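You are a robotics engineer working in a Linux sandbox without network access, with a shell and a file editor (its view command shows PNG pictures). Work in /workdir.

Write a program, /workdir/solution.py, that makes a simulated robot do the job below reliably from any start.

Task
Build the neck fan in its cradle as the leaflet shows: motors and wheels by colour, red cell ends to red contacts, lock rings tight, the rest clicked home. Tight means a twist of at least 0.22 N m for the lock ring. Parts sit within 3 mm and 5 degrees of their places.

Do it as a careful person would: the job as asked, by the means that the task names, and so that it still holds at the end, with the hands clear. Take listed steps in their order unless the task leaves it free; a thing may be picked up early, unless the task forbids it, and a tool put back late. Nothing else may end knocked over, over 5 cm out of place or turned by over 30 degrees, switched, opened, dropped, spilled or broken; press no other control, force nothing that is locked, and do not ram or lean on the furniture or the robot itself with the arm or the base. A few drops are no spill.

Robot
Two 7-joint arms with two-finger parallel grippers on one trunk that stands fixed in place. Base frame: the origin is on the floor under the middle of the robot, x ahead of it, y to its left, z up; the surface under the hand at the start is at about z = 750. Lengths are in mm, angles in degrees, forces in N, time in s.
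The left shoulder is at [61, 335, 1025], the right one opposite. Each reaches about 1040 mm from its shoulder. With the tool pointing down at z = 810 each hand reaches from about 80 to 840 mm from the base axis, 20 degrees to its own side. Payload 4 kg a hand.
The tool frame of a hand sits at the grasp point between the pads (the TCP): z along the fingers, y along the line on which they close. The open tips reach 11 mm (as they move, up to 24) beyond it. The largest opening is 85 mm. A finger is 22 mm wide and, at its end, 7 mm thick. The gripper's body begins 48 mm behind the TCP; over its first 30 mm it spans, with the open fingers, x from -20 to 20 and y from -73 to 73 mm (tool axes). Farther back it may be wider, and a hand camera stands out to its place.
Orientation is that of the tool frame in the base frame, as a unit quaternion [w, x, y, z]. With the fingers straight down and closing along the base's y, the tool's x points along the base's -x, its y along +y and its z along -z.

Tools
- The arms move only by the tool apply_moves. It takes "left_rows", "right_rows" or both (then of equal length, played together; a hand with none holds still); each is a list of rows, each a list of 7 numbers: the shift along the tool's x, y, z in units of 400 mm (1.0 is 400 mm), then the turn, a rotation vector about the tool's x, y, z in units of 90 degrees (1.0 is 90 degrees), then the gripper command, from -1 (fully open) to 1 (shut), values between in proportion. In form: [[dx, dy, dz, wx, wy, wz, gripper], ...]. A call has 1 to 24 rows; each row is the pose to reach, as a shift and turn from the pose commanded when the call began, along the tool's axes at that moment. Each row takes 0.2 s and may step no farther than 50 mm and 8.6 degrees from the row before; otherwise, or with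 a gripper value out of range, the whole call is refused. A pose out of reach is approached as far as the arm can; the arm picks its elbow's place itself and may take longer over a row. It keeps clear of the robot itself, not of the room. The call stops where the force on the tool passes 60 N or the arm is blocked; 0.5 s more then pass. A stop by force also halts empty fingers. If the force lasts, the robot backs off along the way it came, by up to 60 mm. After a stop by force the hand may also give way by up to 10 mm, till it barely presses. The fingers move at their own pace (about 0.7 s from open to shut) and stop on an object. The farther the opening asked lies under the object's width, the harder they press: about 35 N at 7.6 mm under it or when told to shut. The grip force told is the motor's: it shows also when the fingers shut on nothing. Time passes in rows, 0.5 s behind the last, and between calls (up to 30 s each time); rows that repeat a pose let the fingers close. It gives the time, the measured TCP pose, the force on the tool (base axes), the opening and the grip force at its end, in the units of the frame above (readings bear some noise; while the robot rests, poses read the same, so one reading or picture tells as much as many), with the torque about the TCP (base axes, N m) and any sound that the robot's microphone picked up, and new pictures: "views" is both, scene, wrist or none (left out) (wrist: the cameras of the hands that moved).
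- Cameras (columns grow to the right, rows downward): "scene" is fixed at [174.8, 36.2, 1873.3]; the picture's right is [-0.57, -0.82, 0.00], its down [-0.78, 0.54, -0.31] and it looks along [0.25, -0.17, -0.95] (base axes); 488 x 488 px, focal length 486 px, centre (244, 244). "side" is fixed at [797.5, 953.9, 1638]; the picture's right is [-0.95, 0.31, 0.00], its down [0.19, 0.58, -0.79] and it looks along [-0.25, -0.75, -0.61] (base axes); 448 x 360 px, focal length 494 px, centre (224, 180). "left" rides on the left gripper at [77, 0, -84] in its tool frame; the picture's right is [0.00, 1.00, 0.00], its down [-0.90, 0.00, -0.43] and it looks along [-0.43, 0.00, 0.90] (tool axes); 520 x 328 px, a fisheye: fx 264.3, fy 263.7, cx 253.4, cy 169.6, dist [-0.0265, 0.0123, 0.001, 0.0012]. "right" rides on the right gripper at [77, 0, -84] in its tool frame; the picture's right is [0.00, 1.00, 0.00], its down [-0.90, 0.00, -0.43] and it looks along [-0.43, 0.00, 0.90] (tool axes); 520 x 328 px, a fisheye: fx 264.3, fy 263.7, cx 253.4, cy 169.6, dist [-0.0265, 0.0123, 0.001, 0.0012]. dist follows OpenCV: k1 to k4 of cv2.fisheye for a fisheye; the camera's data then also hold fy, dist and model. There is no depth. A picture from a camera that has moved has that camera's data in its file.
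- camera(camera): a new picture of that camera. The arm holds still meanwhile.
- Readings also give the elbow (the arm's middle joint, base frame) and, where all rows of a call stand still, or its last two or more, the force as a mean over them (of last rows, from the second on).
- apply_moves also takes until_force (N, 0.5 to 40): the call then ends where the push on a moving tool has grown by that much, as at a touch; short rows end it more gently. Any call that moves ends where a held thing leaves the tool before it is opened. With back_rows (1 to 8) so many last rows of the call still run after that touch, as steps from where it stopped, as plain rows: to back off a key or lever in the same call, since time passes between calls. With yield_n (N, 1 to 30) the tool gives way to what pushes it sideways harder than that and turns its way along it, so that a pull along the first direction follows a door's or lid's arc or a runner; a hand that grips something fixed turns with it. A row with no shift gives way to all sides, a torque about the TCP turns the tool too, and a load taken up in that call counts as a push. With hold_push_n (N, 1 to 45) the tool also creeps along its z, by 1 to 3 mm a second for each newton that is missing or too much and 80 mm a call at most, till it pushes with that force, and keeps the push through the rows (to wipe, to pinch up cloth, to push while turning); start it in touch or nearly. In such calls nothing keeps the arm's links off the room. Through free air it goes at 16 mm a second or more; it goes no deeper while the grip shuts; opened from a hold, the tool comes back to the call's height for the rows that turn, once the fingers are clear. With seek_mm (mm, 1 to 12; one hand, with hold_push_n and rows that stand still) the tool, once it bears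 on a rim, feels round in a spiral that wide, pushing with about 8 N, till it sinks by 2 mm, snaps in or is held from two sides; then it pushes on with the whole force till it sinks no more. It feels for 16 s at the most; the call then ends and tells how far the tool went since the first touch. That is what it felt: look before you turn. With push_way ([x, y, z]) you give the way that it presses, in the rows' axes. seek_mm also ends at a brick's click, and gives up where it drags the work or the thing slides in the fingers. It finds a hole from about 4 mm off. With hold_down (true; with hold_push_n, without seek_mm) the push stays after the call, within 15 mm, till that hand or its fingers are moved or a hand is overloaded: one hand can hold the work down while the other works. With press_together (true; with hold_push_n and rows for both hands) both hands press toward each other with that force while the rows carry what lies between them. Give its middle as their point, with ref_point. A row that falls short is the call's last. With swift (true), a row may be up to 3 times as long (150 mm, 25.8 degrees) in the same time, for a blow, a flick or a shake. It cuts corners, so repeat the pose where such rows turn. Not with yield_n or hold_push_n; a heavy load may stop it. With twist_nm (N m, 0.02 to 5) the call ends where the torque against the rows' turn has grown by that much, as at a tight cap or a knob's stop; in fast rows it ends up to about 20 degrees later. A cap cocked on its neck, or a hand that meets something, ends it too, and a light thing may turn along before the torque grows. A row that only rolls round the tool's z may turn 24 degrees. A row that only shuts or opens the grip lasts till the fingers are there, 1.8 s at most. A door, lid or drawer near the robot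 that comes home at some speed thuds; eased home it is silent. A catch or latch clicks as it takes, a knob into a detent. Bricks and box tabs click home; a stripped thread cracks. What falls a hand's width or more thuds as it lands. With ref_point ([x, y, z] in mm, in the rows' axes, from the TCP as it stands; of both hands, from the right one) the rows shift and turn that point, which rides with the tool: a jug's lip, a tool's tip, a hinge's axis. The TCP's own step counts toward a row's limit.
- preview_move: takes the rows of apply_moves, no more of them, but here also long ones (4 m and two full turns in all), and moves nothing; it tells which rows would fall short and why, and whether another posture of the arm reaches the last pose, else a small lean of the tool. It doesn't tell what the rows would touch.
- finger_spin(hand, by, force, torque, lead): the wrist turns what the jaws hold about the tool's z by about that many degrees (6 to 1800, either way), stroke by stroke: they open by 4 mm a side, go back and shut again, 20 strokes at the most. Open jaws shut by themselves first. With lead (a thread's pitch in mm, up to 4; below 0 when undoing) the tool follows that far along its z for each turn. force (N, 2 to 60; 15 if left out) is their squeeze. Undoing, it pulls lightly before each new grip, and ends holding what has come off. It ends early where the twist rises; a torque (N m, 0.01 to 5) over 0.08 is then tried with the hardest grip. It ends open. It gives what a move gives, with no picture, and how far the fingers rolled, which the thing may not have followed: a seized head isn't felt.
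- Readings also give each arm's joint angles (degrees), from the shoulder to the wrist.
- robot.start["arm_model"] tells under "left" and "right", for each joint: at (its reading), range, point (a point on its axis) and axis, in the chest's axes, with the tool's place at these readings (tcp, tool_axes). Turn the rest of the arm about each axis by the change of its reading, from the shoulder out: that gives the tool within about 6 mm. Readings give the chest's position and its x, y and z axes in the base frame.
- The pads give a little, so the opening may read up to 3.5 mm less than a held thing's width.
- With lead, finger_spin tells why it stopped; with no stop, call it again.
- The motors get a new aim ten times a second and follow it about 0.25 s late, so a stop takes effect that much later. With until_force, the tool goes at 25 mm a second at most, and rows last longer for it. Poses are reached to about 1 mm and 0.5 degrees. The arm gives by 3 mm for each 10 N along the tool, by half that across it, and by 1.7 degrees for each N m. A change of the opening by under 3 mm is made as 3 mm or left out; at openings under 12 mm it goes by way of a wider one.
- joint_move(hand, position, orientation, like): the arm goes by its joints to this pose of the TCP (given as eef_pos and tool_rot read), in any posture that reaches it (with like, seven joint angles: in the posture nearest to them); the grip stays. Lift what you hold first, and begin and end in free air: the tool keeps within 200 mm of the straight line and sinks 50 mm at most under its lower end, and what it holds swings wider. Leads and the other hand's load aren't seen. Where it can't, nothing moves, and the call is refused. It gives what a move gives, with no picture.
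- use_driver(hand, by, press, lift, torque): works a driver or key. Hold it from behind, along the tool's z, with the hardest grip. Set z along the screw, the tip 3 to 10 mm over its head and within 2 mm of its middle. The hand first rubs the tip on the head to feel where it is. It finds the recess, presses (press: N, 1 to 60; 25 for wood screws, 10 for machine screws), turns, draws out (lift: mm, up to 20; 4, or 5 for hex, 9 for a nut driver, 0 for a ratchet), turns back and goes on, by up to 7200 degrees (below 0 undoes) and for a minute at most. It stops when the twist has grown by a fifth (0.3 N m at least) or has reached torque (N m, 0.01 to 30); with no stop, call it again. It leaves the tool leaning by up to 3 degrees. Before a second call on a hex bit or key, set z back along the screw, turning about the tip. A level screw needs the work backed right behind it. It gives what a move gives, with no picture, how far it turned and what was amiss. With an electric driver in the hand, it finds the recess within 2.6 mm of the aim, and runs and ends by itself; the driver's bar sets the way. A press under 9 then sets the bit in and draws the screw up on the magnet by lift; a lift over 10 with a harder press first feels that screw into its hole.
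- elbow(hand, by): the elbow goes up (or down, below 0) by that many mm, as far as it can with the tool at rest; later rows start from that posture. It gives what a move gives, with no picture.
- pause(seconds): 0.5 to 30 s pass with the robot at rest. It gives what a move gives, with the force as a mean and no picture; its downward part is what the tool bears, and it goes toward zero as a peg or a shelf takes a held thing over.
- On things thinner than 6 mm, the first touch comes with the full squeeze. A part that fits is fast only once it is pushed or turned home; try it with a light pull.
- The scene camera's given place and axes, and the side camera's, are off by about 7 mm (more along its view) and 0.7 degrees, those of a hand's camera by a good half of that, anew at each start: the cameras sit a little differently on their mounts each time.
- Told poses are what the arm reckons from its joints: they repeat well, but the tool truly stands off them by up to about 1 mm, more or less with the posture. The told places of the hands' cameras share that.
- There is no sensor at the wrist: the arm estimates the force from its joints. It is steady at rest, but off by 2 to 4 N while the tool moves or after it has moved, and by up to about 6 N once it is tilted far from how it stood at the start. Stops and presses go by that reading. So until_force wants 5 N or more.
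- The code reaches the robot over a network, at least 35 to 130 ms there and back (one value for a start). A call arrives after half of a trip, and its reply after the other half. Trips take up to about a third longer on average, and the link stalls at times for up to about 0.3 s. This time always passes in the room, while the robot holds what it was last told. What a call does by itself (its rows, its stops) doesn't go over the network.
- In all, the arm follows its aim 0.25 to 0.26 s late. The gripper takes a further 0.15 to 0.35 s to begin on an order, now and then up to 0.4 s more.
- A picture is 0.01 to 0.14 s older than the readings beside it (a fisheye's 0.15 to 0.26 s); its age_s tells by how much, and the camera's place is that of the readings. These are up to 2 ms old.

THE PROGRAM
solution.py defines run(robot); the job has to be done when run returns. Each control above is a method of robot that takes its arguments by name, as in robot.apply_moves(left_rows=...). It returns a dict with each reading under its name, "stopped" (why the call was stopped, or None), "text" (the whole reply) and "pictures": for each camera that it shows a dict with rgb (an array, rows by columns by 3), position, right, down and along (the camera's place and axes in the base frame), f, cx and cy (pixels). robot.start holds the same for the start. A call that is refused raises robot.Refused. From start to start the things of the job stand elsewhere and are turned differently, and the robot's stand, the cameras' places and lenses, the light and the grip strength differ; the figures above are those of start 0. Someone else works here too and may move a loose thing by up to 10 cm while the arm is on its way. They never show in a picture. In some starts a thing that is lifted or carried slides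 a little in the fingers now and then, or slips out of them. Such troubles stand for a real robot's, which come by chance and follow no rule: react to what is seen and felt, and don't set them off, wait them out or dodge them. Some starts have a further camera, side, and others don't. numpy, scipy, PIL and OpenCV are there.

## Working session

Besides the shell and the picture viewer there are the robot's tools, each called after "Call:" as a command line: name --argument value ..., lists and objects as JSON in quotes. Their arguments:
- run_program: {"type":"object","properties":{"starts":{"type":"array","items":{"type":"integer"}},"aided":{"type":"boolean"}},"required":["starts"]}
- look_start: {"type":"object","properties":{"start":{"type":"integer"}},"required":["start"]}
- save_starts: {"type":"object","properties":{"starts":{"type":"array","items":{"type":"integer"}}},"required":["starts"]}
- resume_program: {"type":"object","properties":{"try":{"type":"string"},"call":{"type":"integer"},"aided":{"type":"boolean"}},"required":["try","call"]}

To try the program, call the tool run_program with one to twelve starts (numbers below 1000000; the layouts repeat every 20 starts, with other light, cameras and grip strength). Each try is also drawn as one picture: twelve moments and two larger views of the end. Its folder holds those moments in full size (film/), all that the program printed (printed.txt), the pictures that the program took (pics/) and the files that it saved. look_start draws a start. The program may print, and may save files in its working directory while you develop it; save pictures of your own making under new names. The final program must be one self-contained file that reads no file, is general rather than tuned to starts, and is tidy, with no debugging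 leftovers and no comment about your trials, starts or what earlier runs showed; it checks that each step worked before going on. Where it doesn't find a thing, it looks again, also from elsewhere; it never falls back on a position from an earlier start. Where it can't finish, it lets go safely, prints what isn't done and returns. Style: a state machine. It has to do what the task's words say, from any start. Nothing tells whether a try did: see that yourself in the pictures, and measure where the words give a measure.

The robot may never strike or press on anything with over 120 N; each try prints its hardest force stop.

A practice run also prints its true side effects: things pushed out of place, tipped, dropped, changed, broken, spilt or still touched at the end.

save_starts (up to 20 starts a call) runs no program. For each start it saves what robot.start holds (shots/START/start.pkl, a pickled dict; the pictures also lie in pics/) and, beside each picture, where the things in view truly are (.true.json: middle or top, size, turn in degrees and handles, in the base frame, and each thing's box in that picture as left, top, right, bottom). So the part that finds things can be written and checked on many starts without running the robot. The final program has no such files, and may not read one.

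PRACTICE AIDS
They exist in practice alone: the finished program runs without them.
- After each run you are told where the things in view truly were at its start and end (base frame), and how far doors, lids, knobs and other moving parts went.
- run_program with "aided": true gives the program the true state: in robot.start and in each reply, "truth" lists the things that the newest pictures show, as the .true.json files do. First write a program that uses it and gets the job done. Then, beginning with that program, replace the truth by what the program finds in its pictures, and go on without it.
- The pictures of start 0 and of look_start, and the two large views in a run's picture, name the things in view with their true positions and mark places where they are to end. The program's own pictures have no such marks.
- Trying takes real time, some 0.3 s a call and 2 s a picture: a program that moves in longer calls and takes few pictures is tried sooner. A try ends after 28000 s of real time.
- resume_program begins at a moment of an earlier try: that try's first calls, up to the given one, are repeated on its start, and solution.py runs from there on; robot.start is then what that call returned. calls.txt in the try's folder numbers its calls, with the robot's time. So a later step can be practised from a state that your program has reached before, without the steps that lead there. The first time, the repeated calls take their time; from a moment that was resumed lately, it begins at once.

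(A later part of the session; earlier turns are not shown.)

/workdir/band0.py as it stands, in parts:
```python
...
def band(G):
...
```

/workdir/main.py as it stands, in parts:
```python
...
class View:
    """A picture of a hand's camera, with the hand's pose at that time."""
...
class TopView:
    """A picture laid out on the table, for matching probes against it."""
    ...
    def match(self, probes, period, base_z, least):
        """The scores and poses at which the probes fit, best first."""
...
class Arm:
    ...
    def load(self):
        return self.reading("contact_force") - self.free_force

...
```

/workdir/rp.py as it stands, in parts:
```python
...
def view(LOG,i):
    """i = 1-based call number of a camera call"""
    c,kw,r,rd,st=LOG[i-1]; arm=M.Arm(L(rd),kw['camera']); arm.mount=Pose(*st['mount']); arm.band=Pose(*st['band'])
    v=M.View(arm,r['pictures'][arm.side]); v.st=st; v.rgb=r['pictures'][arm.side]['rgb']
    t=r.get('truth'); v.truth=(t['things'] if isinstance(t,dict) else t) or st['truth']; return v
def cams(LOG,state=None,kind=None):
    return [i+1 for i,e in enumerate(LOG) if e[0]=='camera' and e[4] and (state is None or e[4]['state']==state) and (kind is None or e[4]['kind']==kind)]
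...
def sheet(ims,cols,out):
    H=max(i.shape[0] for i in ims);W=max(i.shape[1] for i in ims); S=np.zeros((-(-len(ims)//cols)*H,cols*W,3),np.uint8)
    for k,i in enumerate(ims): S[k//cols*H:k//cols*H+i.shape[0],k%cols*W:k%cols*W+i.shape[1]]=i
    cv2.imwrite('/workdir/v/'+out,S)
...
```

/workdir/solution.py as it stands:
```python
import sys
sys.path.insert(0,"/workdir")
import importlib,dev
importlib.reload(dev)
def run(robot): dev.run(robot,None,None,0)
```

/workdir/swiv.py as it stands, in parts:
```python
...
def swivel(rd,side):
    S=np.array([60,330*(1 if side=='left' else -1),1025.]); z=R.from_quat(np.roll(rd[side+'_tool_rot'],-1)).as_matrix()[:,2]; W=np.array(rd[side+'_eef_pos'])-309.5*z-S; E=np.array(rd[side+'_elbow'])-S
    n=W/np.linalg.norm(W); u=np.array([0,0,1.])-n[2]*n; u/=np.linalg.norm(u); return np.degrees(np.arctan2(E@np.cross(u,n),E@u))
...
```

```bash
cd /workdir; python3 - <<'E'
import pickle,swiv,json
s,L=pickle.load(open('/workdir/runs/030_start47/log.pkl','rb'))
m=s['arm_model']; print(type(m),list(m)); print(str(m['right'])[:1300])
print(s['right_joint angles'],s['left_joint angles'])
for i in list(range(0,55)):
    if L[i][0]=='camera' and L[i][1]['camera']=='right' or L[i][0]=='elbow':
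        rd=L[i][3]; print(i+1,L[i][0][:5],rd['right_eef_pos'],rd['right_joint angles'],round(swiv.swivel(rd,'right')))
print(L[83][2]['text'][:500])
import glob
for d in sorted(glob.glob('runs/030*')+glob.glob('runs/029*')):
    s,L=pickle.load(open(d+'/log.pkl','rb')); import numpy as np
    print(d[5:],*[ (s[k+'_joint angles'][:3], np.array([e[3][k+'_joint angles'][:2] for e in L]).min(0).round().tolist(), np.array([e[3][k+'_joint angles'][:2] for e in L]).max(0).round().tolist()) for k in ('left','right')])
E
```

```text
<class 'dict'> ['left', 'right']
{'at': [119.65, -37.34, 77.95, 91.55, 36.57, 96.04, 139.58], 'range': [[-175.0, 175.0], [-126.0, 126.0], [-175.0, 175.0], [2.0, 145.0], [-175.0, 175.0], [-117.0, 117.0], [-175.0, 175.0]], 'point': [[60.0, -330.0, -128.4], [64.7, -327.3, 0.0], [133.3, -435.1, 167.3], [192.9, -542.4, 338.3], [347.5, -404.9, 364.0], [427.9, -336.7, 375.1], [427.6, -336.5, 207.6]], 'axis': [[0.0, 0.0, 1.0], [-0.8691, -0.4947, 0.0], [-0.3001, 0.5272, -0.795], [-0.566, 0.5724, 0.5932], [-0.7594, -0.6421, -0.105], [-0.6457, 0.7636, 0.0009], [0.0007, -0.0006, 1.0]], 'slides': [False, False, False, False, False, False, False], 'tcp': [427.5, -336.4, 65.6], 'tool_axes': [[-1.0, 0.0035, 0.0007], [0.0035, 1.0, 0.0006], [-0.0007, 0.0006, -1.0]]}
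[119.6, -37.3, 78.0, 91.6, 36.6, 96.0, 139.6] [22.8, 24.0, -18.7, 66.4, 7.5, 90.8, 140.1]
29 camer [399.9, -510.7, 1039.9] [108.4, -15.3, 127.9, 96.3, 12.8, 74.5, 16.7] -14
31 elbow [500.1, -511.0, 1039.7] [143.0, -24.2, 161.5, 78.2, 7.7, 79.1, 18.7] -7
32 camer [500.1, -511.0, 1039.7] [143.0, -24.2, 161.5, 78.2, 7.7, 79.1, 18.7] -7
34 camer [600.2, -511.1, 1040.9] [135.9, -28.7, 147.1, 76.3, 11.8, 64.6, 12.9] -16
36 camer [599.8, -250.6, 1039.1] [159.6, -26.7, 136.8, 82.7, 25.1, 64.0, -25.8] -20
38 camer [500.3, -251.1, 1040.6] [157.1, -23.8, 134.9, 84.8, 16.8, 78.3, -23.0] -19
40 camer [400.2, -251.7, 1040.1] [147.9, -8.5, 132.1, 101.6, 6.6, 73.2, -17.3] -6
42 elbow [553.7, -129.1, 883.4] [174.4, -46.2, 133.3, 83.5, 35.3, 65.5, -25.2] -32
43 camer [553.7, -129.1, 883.4] [174.4, -46.2, 133.3, 83.5, 35.3, 65.5, -25.2] -32
45 elbow [552.6, -131.6, 883.1] [173.9, -46.0, 133.4, 83.9, 34.8, 65.1, -69.3] -32
46 camer [552.6, -131.6, 883.1] [173.9, -46.0, 133.4, 83.9, 34.8, 65.1, -69.3] -32
48 elbow [549.9, -130.4, 883.3] [174.8, -45.5, 134.6, 84.0, 34.1, 65.1, -109.2] -31
49 camer [549.9, -130.4, 883.3] [174.8, -45.5, 134.6, 84.0, 34.1, 65.1, -109.2] -31
51 elbow [550.0, -129.5, 883.0] [175.2, -45.1, 135.3, 84.3, 33.7, 64.4, 21.0] -30
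52 camer [550.0, -129.5, 883.0] [175.2, -45.1, 135.3, 84.3, 33.7, 64.4, 21.0] -30
54 elbow [549.6, -130.3, 883.2] [175.1, -45.3, 135.3, 84.0, 33.3, 64.8, 58.7] -31
55 camer [549.6, -130.3, 883.2] [175.1, -45.3, 135.3, 84.0, 33.3, 64.8, 58.7] -31
time_s: 115.2
left_eef_pos: [392.1, 410.9, 978.4]
left_tool_rot: [0.001, 0.993, 0.117, 0.002]
left_contact_force: [-0.2, 0.4, -0.7]
left_ft_torque: [-0.14, -0.07, 0.03]
left_opening: 85.2
left_grip_force: 0.1
left_joint angles: [3.6, 8.9, 20.4, 110.6, -3.8, 60.9, 5.0]
left_elbow: [127.8, 331.9, 1440.1]
right_eef_pos: [459.0, -35.0, 851.8]
right_tool_rot: [-0.003, 0.924, 0.383, 0.001]
right_contact_force: [-1.1, -0.1, -0.7]
right_ft_torque: [-0.12, -0.07, 0.07]
right_opening: 84.9
right_grip_forc
029_start20 ([8.0, 34.9, -31.3], [-9.0, 6.0], [77.0, 78.0]) ([29.2, 27.6, 62.5], [-35.0, 2.0], [89.0, 82.0])
029_start21 ([5.6, 16.0, -27.2], [-24.0, 6.0], [72.0, 66.0]) ([-10.4, 17.3, -44.7], [-19.0, 5.0], [96.0, 67.0])
029_start22 ([-3.6, 30.9, -38.1], [-19.0, 6.0], [76.0, 78.0]) ([-15.0, 29.9, -51.2], [-29.0, 5.0], [91.0, 76.0])
029_start24 ([-9.4, 22.4, -32.8], [-17.0, 6.0], [57.0, 71.0]) ([-14.6, 29.6, -50.2], [-25.0, 7.0], [58.0, 63.0])
029_start30 ([-5.9, 20.3, -24.8], [-14.0, 5.0], [66.0, 56.0]) ([-11.6, 17.2, -48.1], [-25.0, 6.0], [91.0, 77.0])
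029_start33 ([-0.5, 15.9, -33.4], [-66.0, 5.0], [88.0, 79.0]) ([-28.9, 17.6, -65.2], [-50.0, 6.0], [95.0, 76.0])
029_start35 ([-2.2, 14.9, -32.5], [-17.0, 6.0], [72.0, 59.0]) ([-28.4, 30.6, -66.6], [-40.0, 7.0], [94.0, 75.0])
029_start37 ([15.3, 21.8, -23.3], [-5.0, 5.0], [58.0, 62.0]) ([-25.0, 27.2, -54.8], [-34.0, 8.0], [81.0, 72.0])
029_start38 ([-38.7, 29.4, -69.8], [-59.0, 8.0], [79.0, 78.0]) ([-8.7, 29.9, -45.4], [-29.0, 5.0], [94.0, 73.0])
030_start40 ([19.5, 24.4, -20.6], [-3.0, 6.0], [56.0, 68.0]) ([-47.0, 38.9, -88.8], [-61.0, 8.0], [42.0, 72.0])
030_start41 ([-5.3, 28.9, -39.8], [-28.0, 6.0], [70.0, 66.0]) ([-38.5, 38.0, -81.7], [-45.0, 5.0], [60.0, 66.0])
030_start42 ([-7.0, 31.5, -43.7], [-33.0, 7.0], [48.0, 71.0]) ([-6.6, 31.1, -45.1], [-23.0, 6.0], [60.0, 64.0])
030_start43 ([23.0, 36.7, -17.0], [6.0, 4.0], [73.0, 68.0]) ([45.3, 17.5, 74.3], [-28.0, 4.0], [53.0, 71.0])
030_start44 ([-3.2, 20.4, -22.4], [-12.0, 5.0], [81.0, 63.0]) ([-25.8, 31.5, -61.7], [-34.0, 7.0], [59.0, 63.0])
030_start45 ([-8.9, 26.6, -39.3], [-10.0, 5.0], [42.0, 55.0]) ([-19.2, 19.7, -57.4], [-31.0, 9.0], [-30.0, 11.0])
030_start46 ([3.6, 20.5, -37.0], [-14.0, 6.0], [50.0, 69.0]) ([-34.7, 33.5, -75.4], [-49.0, 11.0], [62.0, 60.0])
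030_start47 ([22.8, 24.0, -18.7], [4.0, 6.0], [81.0, 60.0]) ([119.6, -37.3, 78.0], [93.0, -81.0], [176.0, -8.0])
030_start48 ([-4.5, 15.0, -36.4], [-16.0, 6.0], [53.0, 58.0]) ([-18.0, 29.9, -52.3], [-27.0, 7.0], [50.0, 71.0])
030_start49 ([18.5, 22.3, -20.1], [-14.0, 5.0], [54.0, 64.0]) ([-25.1, 31.0, -58.7], [-32.0, 7.0], [60.0, 64.0])
```

```bash
cd /workdir; python3 - <<'E'
import pickle,glob,numpy as np
Q={'left':[],'right':[]}
for i in range(40):
    s=pickle.load(open(f'shots/{i}/start.pkl','rb'))
    for k in Q:
        q=s[k+'_joint angles']; Q[k].append(q+s[k+'_eef_pos'])
        if q[1]<0 or q[5]<0 or abs(q[0])>60 or q[6]<0 or abs(q[4])>60: print(i,k,q,s[k+'_eef_pos'],s[k+'_elbow'])
for k in Q: print(k,np.min(Q[k],0),np.max(Q[k],0))
import rp,main as M
s,L=pickle.load(open('runs/030_start45/log.pkl','rb')); ims=[]
for k in Q:
    v=M.View(M.Arm(rp.L(s),k),s['pictures'][k]); print(k,s[k+'_eef_pos'],[(round(a,2),p.at.round(),round(p.yaw)) for a,p in M.TopView(v,M.WORK_AREA,4.).match(M.BAND_PROBES,360.,M.PLATE_Z,.4)]); ims.append(s['pictures'][k]['rgb'][...,::-1])
c=rp.cams(L)
for i in c[:11]:
    v=rp.view(L,i); print(i,v.arm.band.at.round(),round(v.arm.band.yaw),[(round(a,2),p.at.round(),round(p.yaw)) for a,p in M.TopView(v,M.WORK_AREA,4.).match(M.BAND_PROBES,360.,M.PLATE_Z,.4)])
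rp.sheet(ims,2,'a.png')
E
```

```text
3 right [40.3, 30.6, 80.9, 93.1, -30.5, 82.7, -136.5] [464.8, -405.6, 1031.1] [233.9, -196.0, 1384.0]
20 right [29.2, 27.6, 62.5, 78.8, -24.3, 87.8, -148.7] [510.4, -398.0, 1070.9] [239.1, -240.0, 1395.1]
29 right [45.1, 26.7, 74.1, 83.6, -25.6, 88.7, -152.1] [485.2, -341.2, 1078.7] [204.0, -199.1, 1398.1]
left [-38.7  11.1 -69.8  63.4   5.3  74.6 134.8 413.   79.2 995.3] [  17.1   35.4  -21.    91.6   27.9   86.8  162.2  537.2  283.5 1104.7]
right [ -47.9   16.8  -89.7   76.4  -30.5   74.3 -152.1  400.2 -405.6  998.9] [  45.1   40.2   80.9   93.9   40.3   89.5  148.2  520.2 -125.  1101.8]
left [504.1, 203.0, 1034.7] [(np.float64(1.0), array([558., -29., 758.]), 0)]
right [423.1, -180.6, 1063.3] [(np.float64(0.99), array([554., -20., 758.]), 0)]
5 [558. -29. 758.] 0 []
7 [558. -29. 758.] 0 []
9 [558. -29. 758.] 0 [(np.float64(0.8), array([543., -18., 758.]), 0)]
11 [558. -29. 758.] 0 [(np.float64(0.49), array([542., -24., 758.]), 0)]
13 [558. -29. 758.] 0 [(np.float64(0.99), array([537., -22., 758.]), 0)]
15 [558. -29. 758.] 0 []
17 [569. -34. 758.] 0 [(np.float64(0.87), array([545., -27., 758.]), 0)]
19 [570. -29. 758.] 0 [(np.float64(0.52), array([550., -28., 758.]), 0)]
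21 [571. -28. 758.] 0 [(np.float64(0.54), array([550., -28., 758.]), 0)]
23 [571. -29. 758.] 0 [(np.float64(0.8), array([551., -29., 758.]), 0)]
25 [571. -28. 758.] 0 [(np.float64(0.65), array([552., -20., 758.]), 0)]
```

View /workdir/v/a.png

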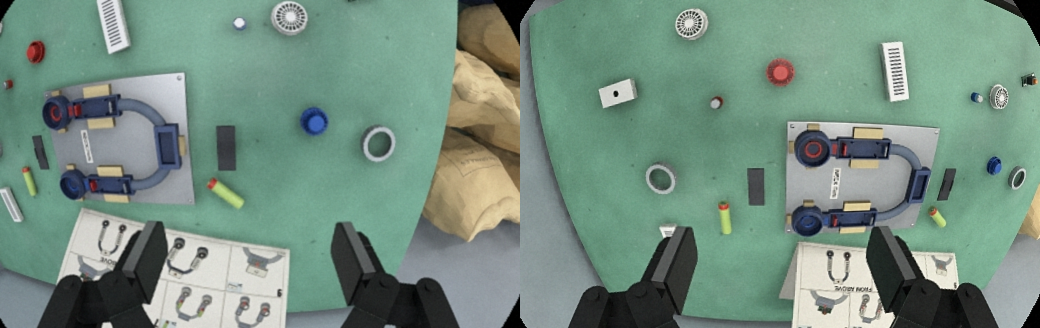

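```bash
cd /workdir && wc -l src/*.py && cat build.sh res.sh
```

```text
  186 src/a_geometry.py
  165 src/b_things.py
  300 src/c_vision.py
  164 src/d_arm.py
  269 src/e_plan.py
  589 src/f_machine.py
 1673 total
#!/bin/sh
cd /workdir && cat src/[a-z]_*.py > main.py
#!/bin/sh
# res.sh [rundir call state] : writes the dev solution.py ; INJ='lambda seat,rng: ...' throws parts
cd /workdir; ./build.sh; R=None
if [ -n "$1" ]; then R="(\"$(basename runs/$1*)\",$2,\"$3\")"; fi
printf 'import sys\nsys.path.insert(0,"/workdir")\nimport importlib,dev\nimportlib.reload(dev)\ndef run(robot): dev.run(robot,%s,%s,%s)\n' "$R" "${INJ:-None}" "${SEED:-0}" > solution.py
```

```bash
cd /workdir && cat src/a_geometry.py src/b_things.py
```

```text
"""Builds the neck fan in its cradle, in the order that the leaflet shows.

The hand cameras find the parts and the band by colour, and measure them by fitting
their edges. Touch and the sound of the clicks tell whether a part has gone home.
Lengths are in mm, angles in degrees and forces in N.
"""
import itertools
import math
import re
from dataclasses import dataclass, replace
from enum import Enum, auto

import cv2
import numpy as np
from scipy.spatial.transform import Rotation

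TABLE_Z = 750.0
PLATE_Z = TABLE_Z + 8.0
REST_Z = TABLE_Z + 4.0
WORK_AREA = (170.0, 880.0, -700.0, 700.0)
UP = np.array([0.0, 0.0, 1.0])


# ---------------------------------------------------------------- geometry

def turn(x=0.0, y=0.0, z=0.0):
    """The rotation matrix of a rotation vector."""
    return Rotation.from_rotvec([x, y, z], degrees=True).as_matrix()


def rotation_vector(matrix):
    return Rotation.from_matrix(matrix).as_rotvec(degrees=True)


def wrap(angle, period=360.0):
    return (angle + period / 2) % period - period / 2


def ramp(value, zero, one):
    return np.clip((value - zero) / (one - zero), 0.0, 1.0)


def distance(a, b):
    """The distance of two points as seen from above."""
    return math.hypot(a[0] - b[0], a[1] - b[1])


@dataclass(frozen=True, eq=False)
class Pose:
    at: np.ndarray
    axes: np.ndarray

    @staticmethod
    def of(x=0.0, y=0.0, z=0.0, yaw=0.0, pitch=0.0):
        return Pose(np.array([x, y, z], float), turn(z=yaw) @ turn(y=pitch))

    def __matmul__(self, other):
        return Pose(self(other.at), self.axes @ other.axes)

    def __call__(self, points):
        return np.asarray(points, float) @ self.axes.T + self.at

    def shifted(self, shift):
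        return Pose(self.at + shift, self.axes)

    @property
    def inverse(self):
        return Pose(-self.axes.T @ self.at, self.axes.T)

    @property
    def yaw(self):
        return math.degrees(math.atan2(-self.axes[0, 1], self.axes[1, 1]))

    @property
    def pitch(self):
        return -math.degrees(math.asin(np.clip(self.axes[2, 0], -1, 1)))

    @property
    def tilt(self):
        return math.degrees(math.acos(np.clip(self.axes[2, 2], -1, 1)))


def outline(size, spacing=2.5):
    """Points and tangents round a circle (size: radius) or a box (size: half sides)."""
    if np.isscalar(size):
        angles = np.linspace(0, 2 * np.pi, max(6, int(2 * np.pi * size / spacing)), endpoint=False)
        cos, sin = np.cos(angles), np.sin(angles)
        return size * np.column_stack([cos, sin]), np.column_stack([-sin, cos])
    corners = np.array([[-1, -1], [1, -1], [1, 1], [-1, 1]]) * size
    points, tangents = [], []
    for a, b in zip(corners, np.roll(corners, -1, axis=0)):
        length = np.linalg.norm(b - a)
        count = max(1, int(length / spacing))
        points.append(a + np.outer((np.arange(count) + 0.5) / count, b - a))
        tangents.append(np.tile((b - a) / length, (count, 1)))
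    return np.vstack(points), np.vstack(tangents)


def at_height(points, z):
    return np.column_stack([points, np.full(len(points), z)])


def within(size, x, y, margin=0.0):
    if np.isscalar(size):
        return np.hypot(x, y) < size + margin
    return (np.abs(x) < size[0] + margin) & (np.abs(y) < size[1] + margin)


@dataclass(frozen=True)
class Solid:
    """An upright cylinder or box, hollow down to `floor` if it has a `bore`."""
    size: object
    bottom: float
    top: float
    shows: str = "top"
    bore: object = None
    floor: float = -1.0
    x: float = 0.0
    y: float = 0.0

    def moved(self, x, y, z=0.0):
        return replace(self, x=self.x + x, y=self.y + y, bottom=self.bottom + z,
                       top=self.top + z, floor=self.floor + z)

    def contains(self, points, skin=0.25):
        x, y, z = points[..., 0] - self.x, points[..., 1] - self.y, points[..., 2]
        inside = within(self.size, x, y, -skin) & (z > self.bottom + skin) & (z < self.top - skin)
        if self.bore is not None:
            inside &= ~(within(self.bore, x, y, skin) & (z > self.floor - skin))
        return inside

    def height_at(self, points):
        x, y = points[..., 0] - self.x, points[..., 1] - self.y
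        hollow = self.bore is not None and within(self.bore, x, y)
        return np.where(within(self.size, x, y), np.where(hollow, self.floor, self.top), -np.inf)

    def walls(self):
        heights = np.linspace(self.bottom, self.top, 2 + int((self.top - self.bottom) / 2.5))
        return np.vstack([at_height(outline(self.size)[0] + (self.x, self.y), z) for z in heights])

    def edges(self, eye):
        rims = {"top": (self.size, self.top), "foot": (self.size, self.bottom), "bore": (self.bore, self.top)}
        for name in self.shows.split():
            if name == "sides":
                heights = np.arange(self.bottom + 1.25, self.top, 2.5)
                points = np.array([(*corner, z) for corner in self.corners(eye) for z in heights]).reshape(-1, 3)
                yield points + (self.x, self.y, 0), np.tile(UP, (len(points), 1))
            else:
                size, z = rims[name]
                points, tangents = outline(size)
                yield at_height(points + (self.x, self.y), z), at_height(tangents, 0.0)

    def corners(self, eye):
        """Where the upright edges stand; those of a cylinder are where the sight grazes it."""
        if not np.isscalar(self.size):
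            return np.array([[-1, -1], [1, -1], [1, 1], [-1, 1]]) * self.size
        x, y = eye[0] - self.x, eye[1] - self.y
        if math.hypot(x, y) <= self.size:
            return []
        angles = math.atan2(y, x) + np.array([-1, 1]) * math.acos(self.size / math.hypot(x, y))
        return self.size * np.column_stack([np.cos(angles), np.sin(angles)])


class Body:
    """A thing made of solids, which stand in a frame of their own."""

    def __init__(self, *solids, frame=Pose.of()):
        self.solids, self.frame = solids, frame
        self.hull = frame(np.vstack([solid.walls() for solid in solids]))
        self.height = self.hull[:, 2].max()

    def edges(self, eye):
        """Points and tangents of the edges that can be seen from `eye`."""
        eye = self.frame.inverse(eye)
        points, tangents = map(np.vstack, zip(*(edge for solid in self.solids for edge in solid.edges(eye))))
        rays = (eye - points) / np.linalg.norm(eye - points, axis=1, keepdims=True)
        sight = points[:, None] + rays[:, None] * np.arange(0, 45, 0.8)[:, None]
        seen = ~np.any([solid.contains(sight).any(axis=1) for solid in self.solids], axis=0)
        return self.frame(points[seen]), tangents[seen] @ self.frame.axes.T


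def finger_reach(opening):
    """How far the fingertips stand beyond the TCP."""
    return math.sqrt(57.5 ** 2 - (opening / 2 - 5.5) ** 2) - 33.0


# ---------------------------------------------------------------- the things

@dataclass(frozen=True, eq=False)
class Probe:
    """Points on or round a thing, of which at least `share` should show a colour."""
    colour: str
    z: float
    points: np.ndarray
    share: float = 1.0


def loop(size):
    return outline(size, spacing=7.0)[0]


def disc(radius):
    return np.vstack([[(0.0, 0.0)], loop(radius / 2), loop(radius)])


def grid(xs, ys):
    return np.array(list(itertools.product(xs, ys)), float)


@dataclass(frozen=True, eq=False)
class Kind:
    """A sort of part. Its frame lies under its middle, with x along its length."""
    name: str
    colour: str
    body: Body
    probes: tuple
    width: float            # between the fingers
    grip_z: float           # of the fingertips over its foot
    rim: float              # how far over its seat it first meets something when it is off centre
    rests: float            # how far over its seat it stands before it is pushed or screwed home
    push: float = 0.0       # the most that its click may need; 0 if it has none
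    period: float = 0.0     # the turn after which it looks the same; 0 if it is round
    play: float = 6.0       # by how much the fingers may open in the band
    feel_gap: float = 0.0   # the opening with which the fingertips bear on its top; None if they can't
    lies: tuple = ()        # roll and pitch of the ways in which it can come to lie, other than upright


def motor(colour):
    return Kind(f"{colour} motor", colour,
                Body(Solid(8.8, 0, 13, "top foot sides"), Solid(7.6, 13, 18.9, "top sides"), Solid(6.0, 18.9, 20.8)),
                (Probe("grey", 20, disc(3), 0.6), Probe("not dark", 20, disc(3)), Probe(colour, 8, disc(10), 0.14),
                 Probe("not table", 13, disc(6)), Probe("table", 10, loop(20))),
                width=15.0, grip_z=14.0, rim=4.5, rests=1.2, push=28.0, play=5.5, lies=((0, 90), (0, 180)))


def wheel(colour):
    return Kind(f"{colour} wheel", colour,
                Body(Solid(20.5, 0, 9.7, "top foot bore", 17.8, 1.5), Solid(11.9, 0, 19.8), Solid(9.9, 19.8, 22),
                     Solid(9.2, 0, 1, "foot")),
                (Probe(colour, 21, disc(8)), Probe(colour, 10, loop(16)), Probe(f"not {colour}", 8, loop(27))),
                width=23.8, grip_z=12.0, rim=15.5, rests=1.2, push=28.0, play=7.0,
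                lies=((0, 90), (0, 132), (0, 180)))


def cover(name, length, marks, push, feel_gap):
    return Kind(name, "grey",
                Body(Solid((length, 16.85), 4.7, 18.2, "top foot"), Solid((length - 2.4, 14.4), 4.7, 6, "foot"),
                     *(Solid((1, 12), 0, 4.7, "", x=side * (length - 4)) for side in (-1, 1))),
                (Probe("pale", 18, grid(np.linspace(6 - length, length - 6, 7), (-13, 13))),
                 Probe("pale", 18, grid((4 - length, length - 4), (-10, 0, 10))),
                 Probe("not pale", 12, grid(np.linspace(6 - length, length - 6, 7), (-24, 24))),
                 Probe("not pale", 12, grid((-8 - length, length + 8), (-10, 0, 10))), marks),
                width=33.9, grip_z=9.0, rim=5.0, rests=1.2, push=push, period=180.0, play=10.0,
                feel_gap=feel_gap, lies=((0, 180), (90, 0)))


RED_MOTOR, BLUE_MOTOR = motor("red"), motor("blue")
RED_WHEEL, BLUE_WHEEL = wheel("red"), wheel("blue")
GRILLE = Kind("intake grille", "grey",
              Body(Solid(25.3, 3, 4), Solid(21.4, 0, 17.4, "top foot bore", 19.0, 17.0), Solid(6.4, 17, 17.4),
                   Solid(19.0, 0, 1, "foot")),
              (Probe("grey", 17, disc(13)), Probe("pale", 13, loop(19.5), 0.9),
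               Probe("not grey", 9, loop(31))),
              width=42.8, grip_z=9.0, rim=4.0, rests=0.0, play=10.0, lies=((0, 106), (0, 180)))
RING = Kind("lock ring", "grey",
            Body(Solid(28.9, 0, 15.3, "top foot", 26.0), Solid(26.0, 0, 1, "foot", 26.0), Solid(27, 13, 15.3, "bore", 21.9)),
            (Probe("grey", 14, loop(25.4), 0.9), Probe("not grey", 6, disc(10)), Probe("not grey", 8, loop(37))),
            width=58.0, grip_z=5.0, rim=11.0, rests=3.5, play=10.0, feel_gap=48.0, lies=((0, 90), (0, 180)))
CELL = Kind("cell", "lime",
            Body(Solid(9.1, -32.1, 22.6, "foot top sides"), Solid(9.1, 22.6, 31.1, "top sides"),
                 Solid(6.3, -32.1, 0, "foot"), frame=Pose.of(z=9.0, pitch=90.0)),
            (Probe("lime", 12, grid(np.linspace(-27, 17, 7), (-4, 4)), 0.9), Probe("red", 12, grid((28,), (-3, 3)), 0.8),
             Probe("not lime", 11, grid((-24, 0, 24), (-15, 15))), Probe("not lime", 11, grid((-39, 39), (-4, 4)))),
            width=18.0, grip_z=6.0, rim=15.5, rests=5.7, push=18.0, period=360.0, play=6.0)
ARM_COVER = cover("arm cover", 45.6, Probe("grey", 18, grid((-28, -14, 0, 14, 28), (0,))), 28.0, 0.0)
BOARD = Kind("switch board", "dark",
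             Body(Solid((25.0, 11.1), 0, 2.6, "top foot"), Solid((8.7, 7.7), 2.6, 19.0, "top sides"),
                  Solid(5.2, 19.0, 26.0, "top sides")),
             (Probe("orange", 25, disc(3), 0.7), Probe("dark", 4, grid((-20, -14, 14, 20), (-5, 0, 5)), 0.8),
              Probe("not dark", 4, grid((-20, -12, 12, 20), (-17, 17)))),
             width=16.0, grip_z=11.5, rim=10.5, rests=1.2, push=24.0, period=180.0, play=8.0, feel_gap=None,
             lies=((0, 132), (110, 0)))
SWITCH_COVER = cover("switch cover", 33.8, Probe("not pale", 18, disc(2), 0.6), 32.0, 20.0)
KINDS = (RED_MOTOR, BLUE_MOTOR, RED_WHEEL, BLUE_WHEEL, GRILLE, RING, CELL, ARM_COVER, BOARD, SWITCH_COVER)

# The band's frame lies on the cradle's plate, with y from the pods to the nape.
RED_X, BLUE_X, POD_Y, TRAY_Y, NAPE_Y = -68.0, 68.0, -95.7, -11.9, 108.0
PLATE = Solid((107.0, 136.2), -8, 0, y=1.1)
CRADLE = [PLATE, Solid((14.8, 3.7), 0, 9.6, "top foot", y=129.5)] + [
    block.moved(x, 0) for x in (RED_X, BLUE_X) for block in (
        Solid((8.2, 24.9), 0, 9.5, "top foot", x=-25.7, y=-6.9),
        Solid((8.2, 24.9), 0, 9.5, "top foot", x=25.7, y=-6.9),
        Solid((3.7, 8.9), 0, 9.6, "top foot", x=-33.2, y=POD_Y),
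        Solid((3.7, 8.9), 0, 9.6, "top foot", x=33.2, y=POD_Y),
        Solid((8.9, 3.7), 0, 9.6, "top foot", y=POD_Y - 33.2))]
BAND = [Solid((33.8, 16.8), 0, 18.4, "top foot bore", (25.3, 11.3), 5, y=NAPE_Y)] + [
    solid.moved(x, 0) for x in (RED_X, BLUE_X) for solid in (
        Solid(13.1, 3, 15.0, "top bore", 9.0, 3, y=POD_Y),
        Solid(28.8, 0, 19.2, "top foot", 22.8, 3, y=POD_Y),
        Solid(23.3, 19.2, 27.6, "bore", 22.8, y=POD_Y),
        Solid((16.8, 45.5), 0, 13.3, "top foot bore", (14.3, 42.9), 3, y=TRAY_Y),
        Solid((8.3, 1.35), 3, 19.8, y=-46.7),
        Solid((8.2, 1.35), 3, 19.6, y=22.9),
        Solid((8.1, 3.9), 0, 13.3, y=-62.4))]
TUBES = [Solid(9.0, 0, 18, "", x=x * math.cos(angle), y=40 + BLUE_X * math.sin(angle))
         for x in (RED_X, BLUE_X) for angle in np.radians(np.arange(-3, 60, 6))]
BAND_PROBES = (
    Probe("blue", 16, np.vstack([loop(25) + (x, POD_Y) for x in (RED_X, BLUE_X)]), 0.7),
    Probe("blue", 12, np.vstack([grid((RED_X, BLUE_X), (-30, -12, 6)), grid((-25, 0, 25), (NAPE_Y,))]), 0.7),
    Probe("pale", 0, np.vstack([grid((-25, 25), (-120, -90, -50, 0, 40)), grid((-92, 92), (90, 122))])),
    Probe("not pale", 0, np.vstack([grid((-116, 116), (-100, 0, 100)), grid((-80, 0, 80), (-146, 148))])))


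@dataclass(frozen=True, eq=False)
class Seat:
    """Where a part belongs, in the band's frame."""
    kind: Kind
    where: str
    pose: Pose

    def __str__(self):
        return f"{self.kind.name} ({self.where})"

    @property
    def solids(self):
        """What the seated part adds to the band; a part that lies across it counts as a plain box."""
        body = self.kind.body
        if self.pose.yaw:
            length, width = body.hull[:, :2].max(axis=0)
            return [Solid((width, length), 0, body.height, "" if self.kind is CELL else "top").moved(*self.pose.at)]
        return [solid.moved(*self.pose.at) for solid in body.solids]


def pair(red_kind, blue_kind, y, z, yaw=0.0):
    return (Seat(red_kind, "red side", Pose.of(RED_X, y, z, yaw)),
            Seat(blue_kind, "blue side", Pose.of(BLUE_X, y, z, yaw)))


# The steps of the leaflet. A cell's red end is its +x end, and the red contacts lie toward the pods.
STEPS = (
    pair(RED_MOTOR, BLUE_MOTOR, POD_Y, 11.0),
    pair(RED_WHEEL, BLUE_WHEEL, POD_Y, 17.0),
    pair(GRILLE, GRILLE, POD_Y, 25.0),
    pair(RING, RING, POD_Y, 21.3),
    pair(CELL, CELL, TRAY_Y, 5.0, yaw=-90.0),
    pair(ARM_COVER, ARM_COVER, TRAY_Y, 9.0, yaw=90.0),
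    (Seat(BOARD, "nape", Pose.of(0, NAPE_Y, 8.0)),),
    (Seat(SWITCH_COVER, "nape", Pose.of(0, NAPE_Y, 14.0)),),
)
```

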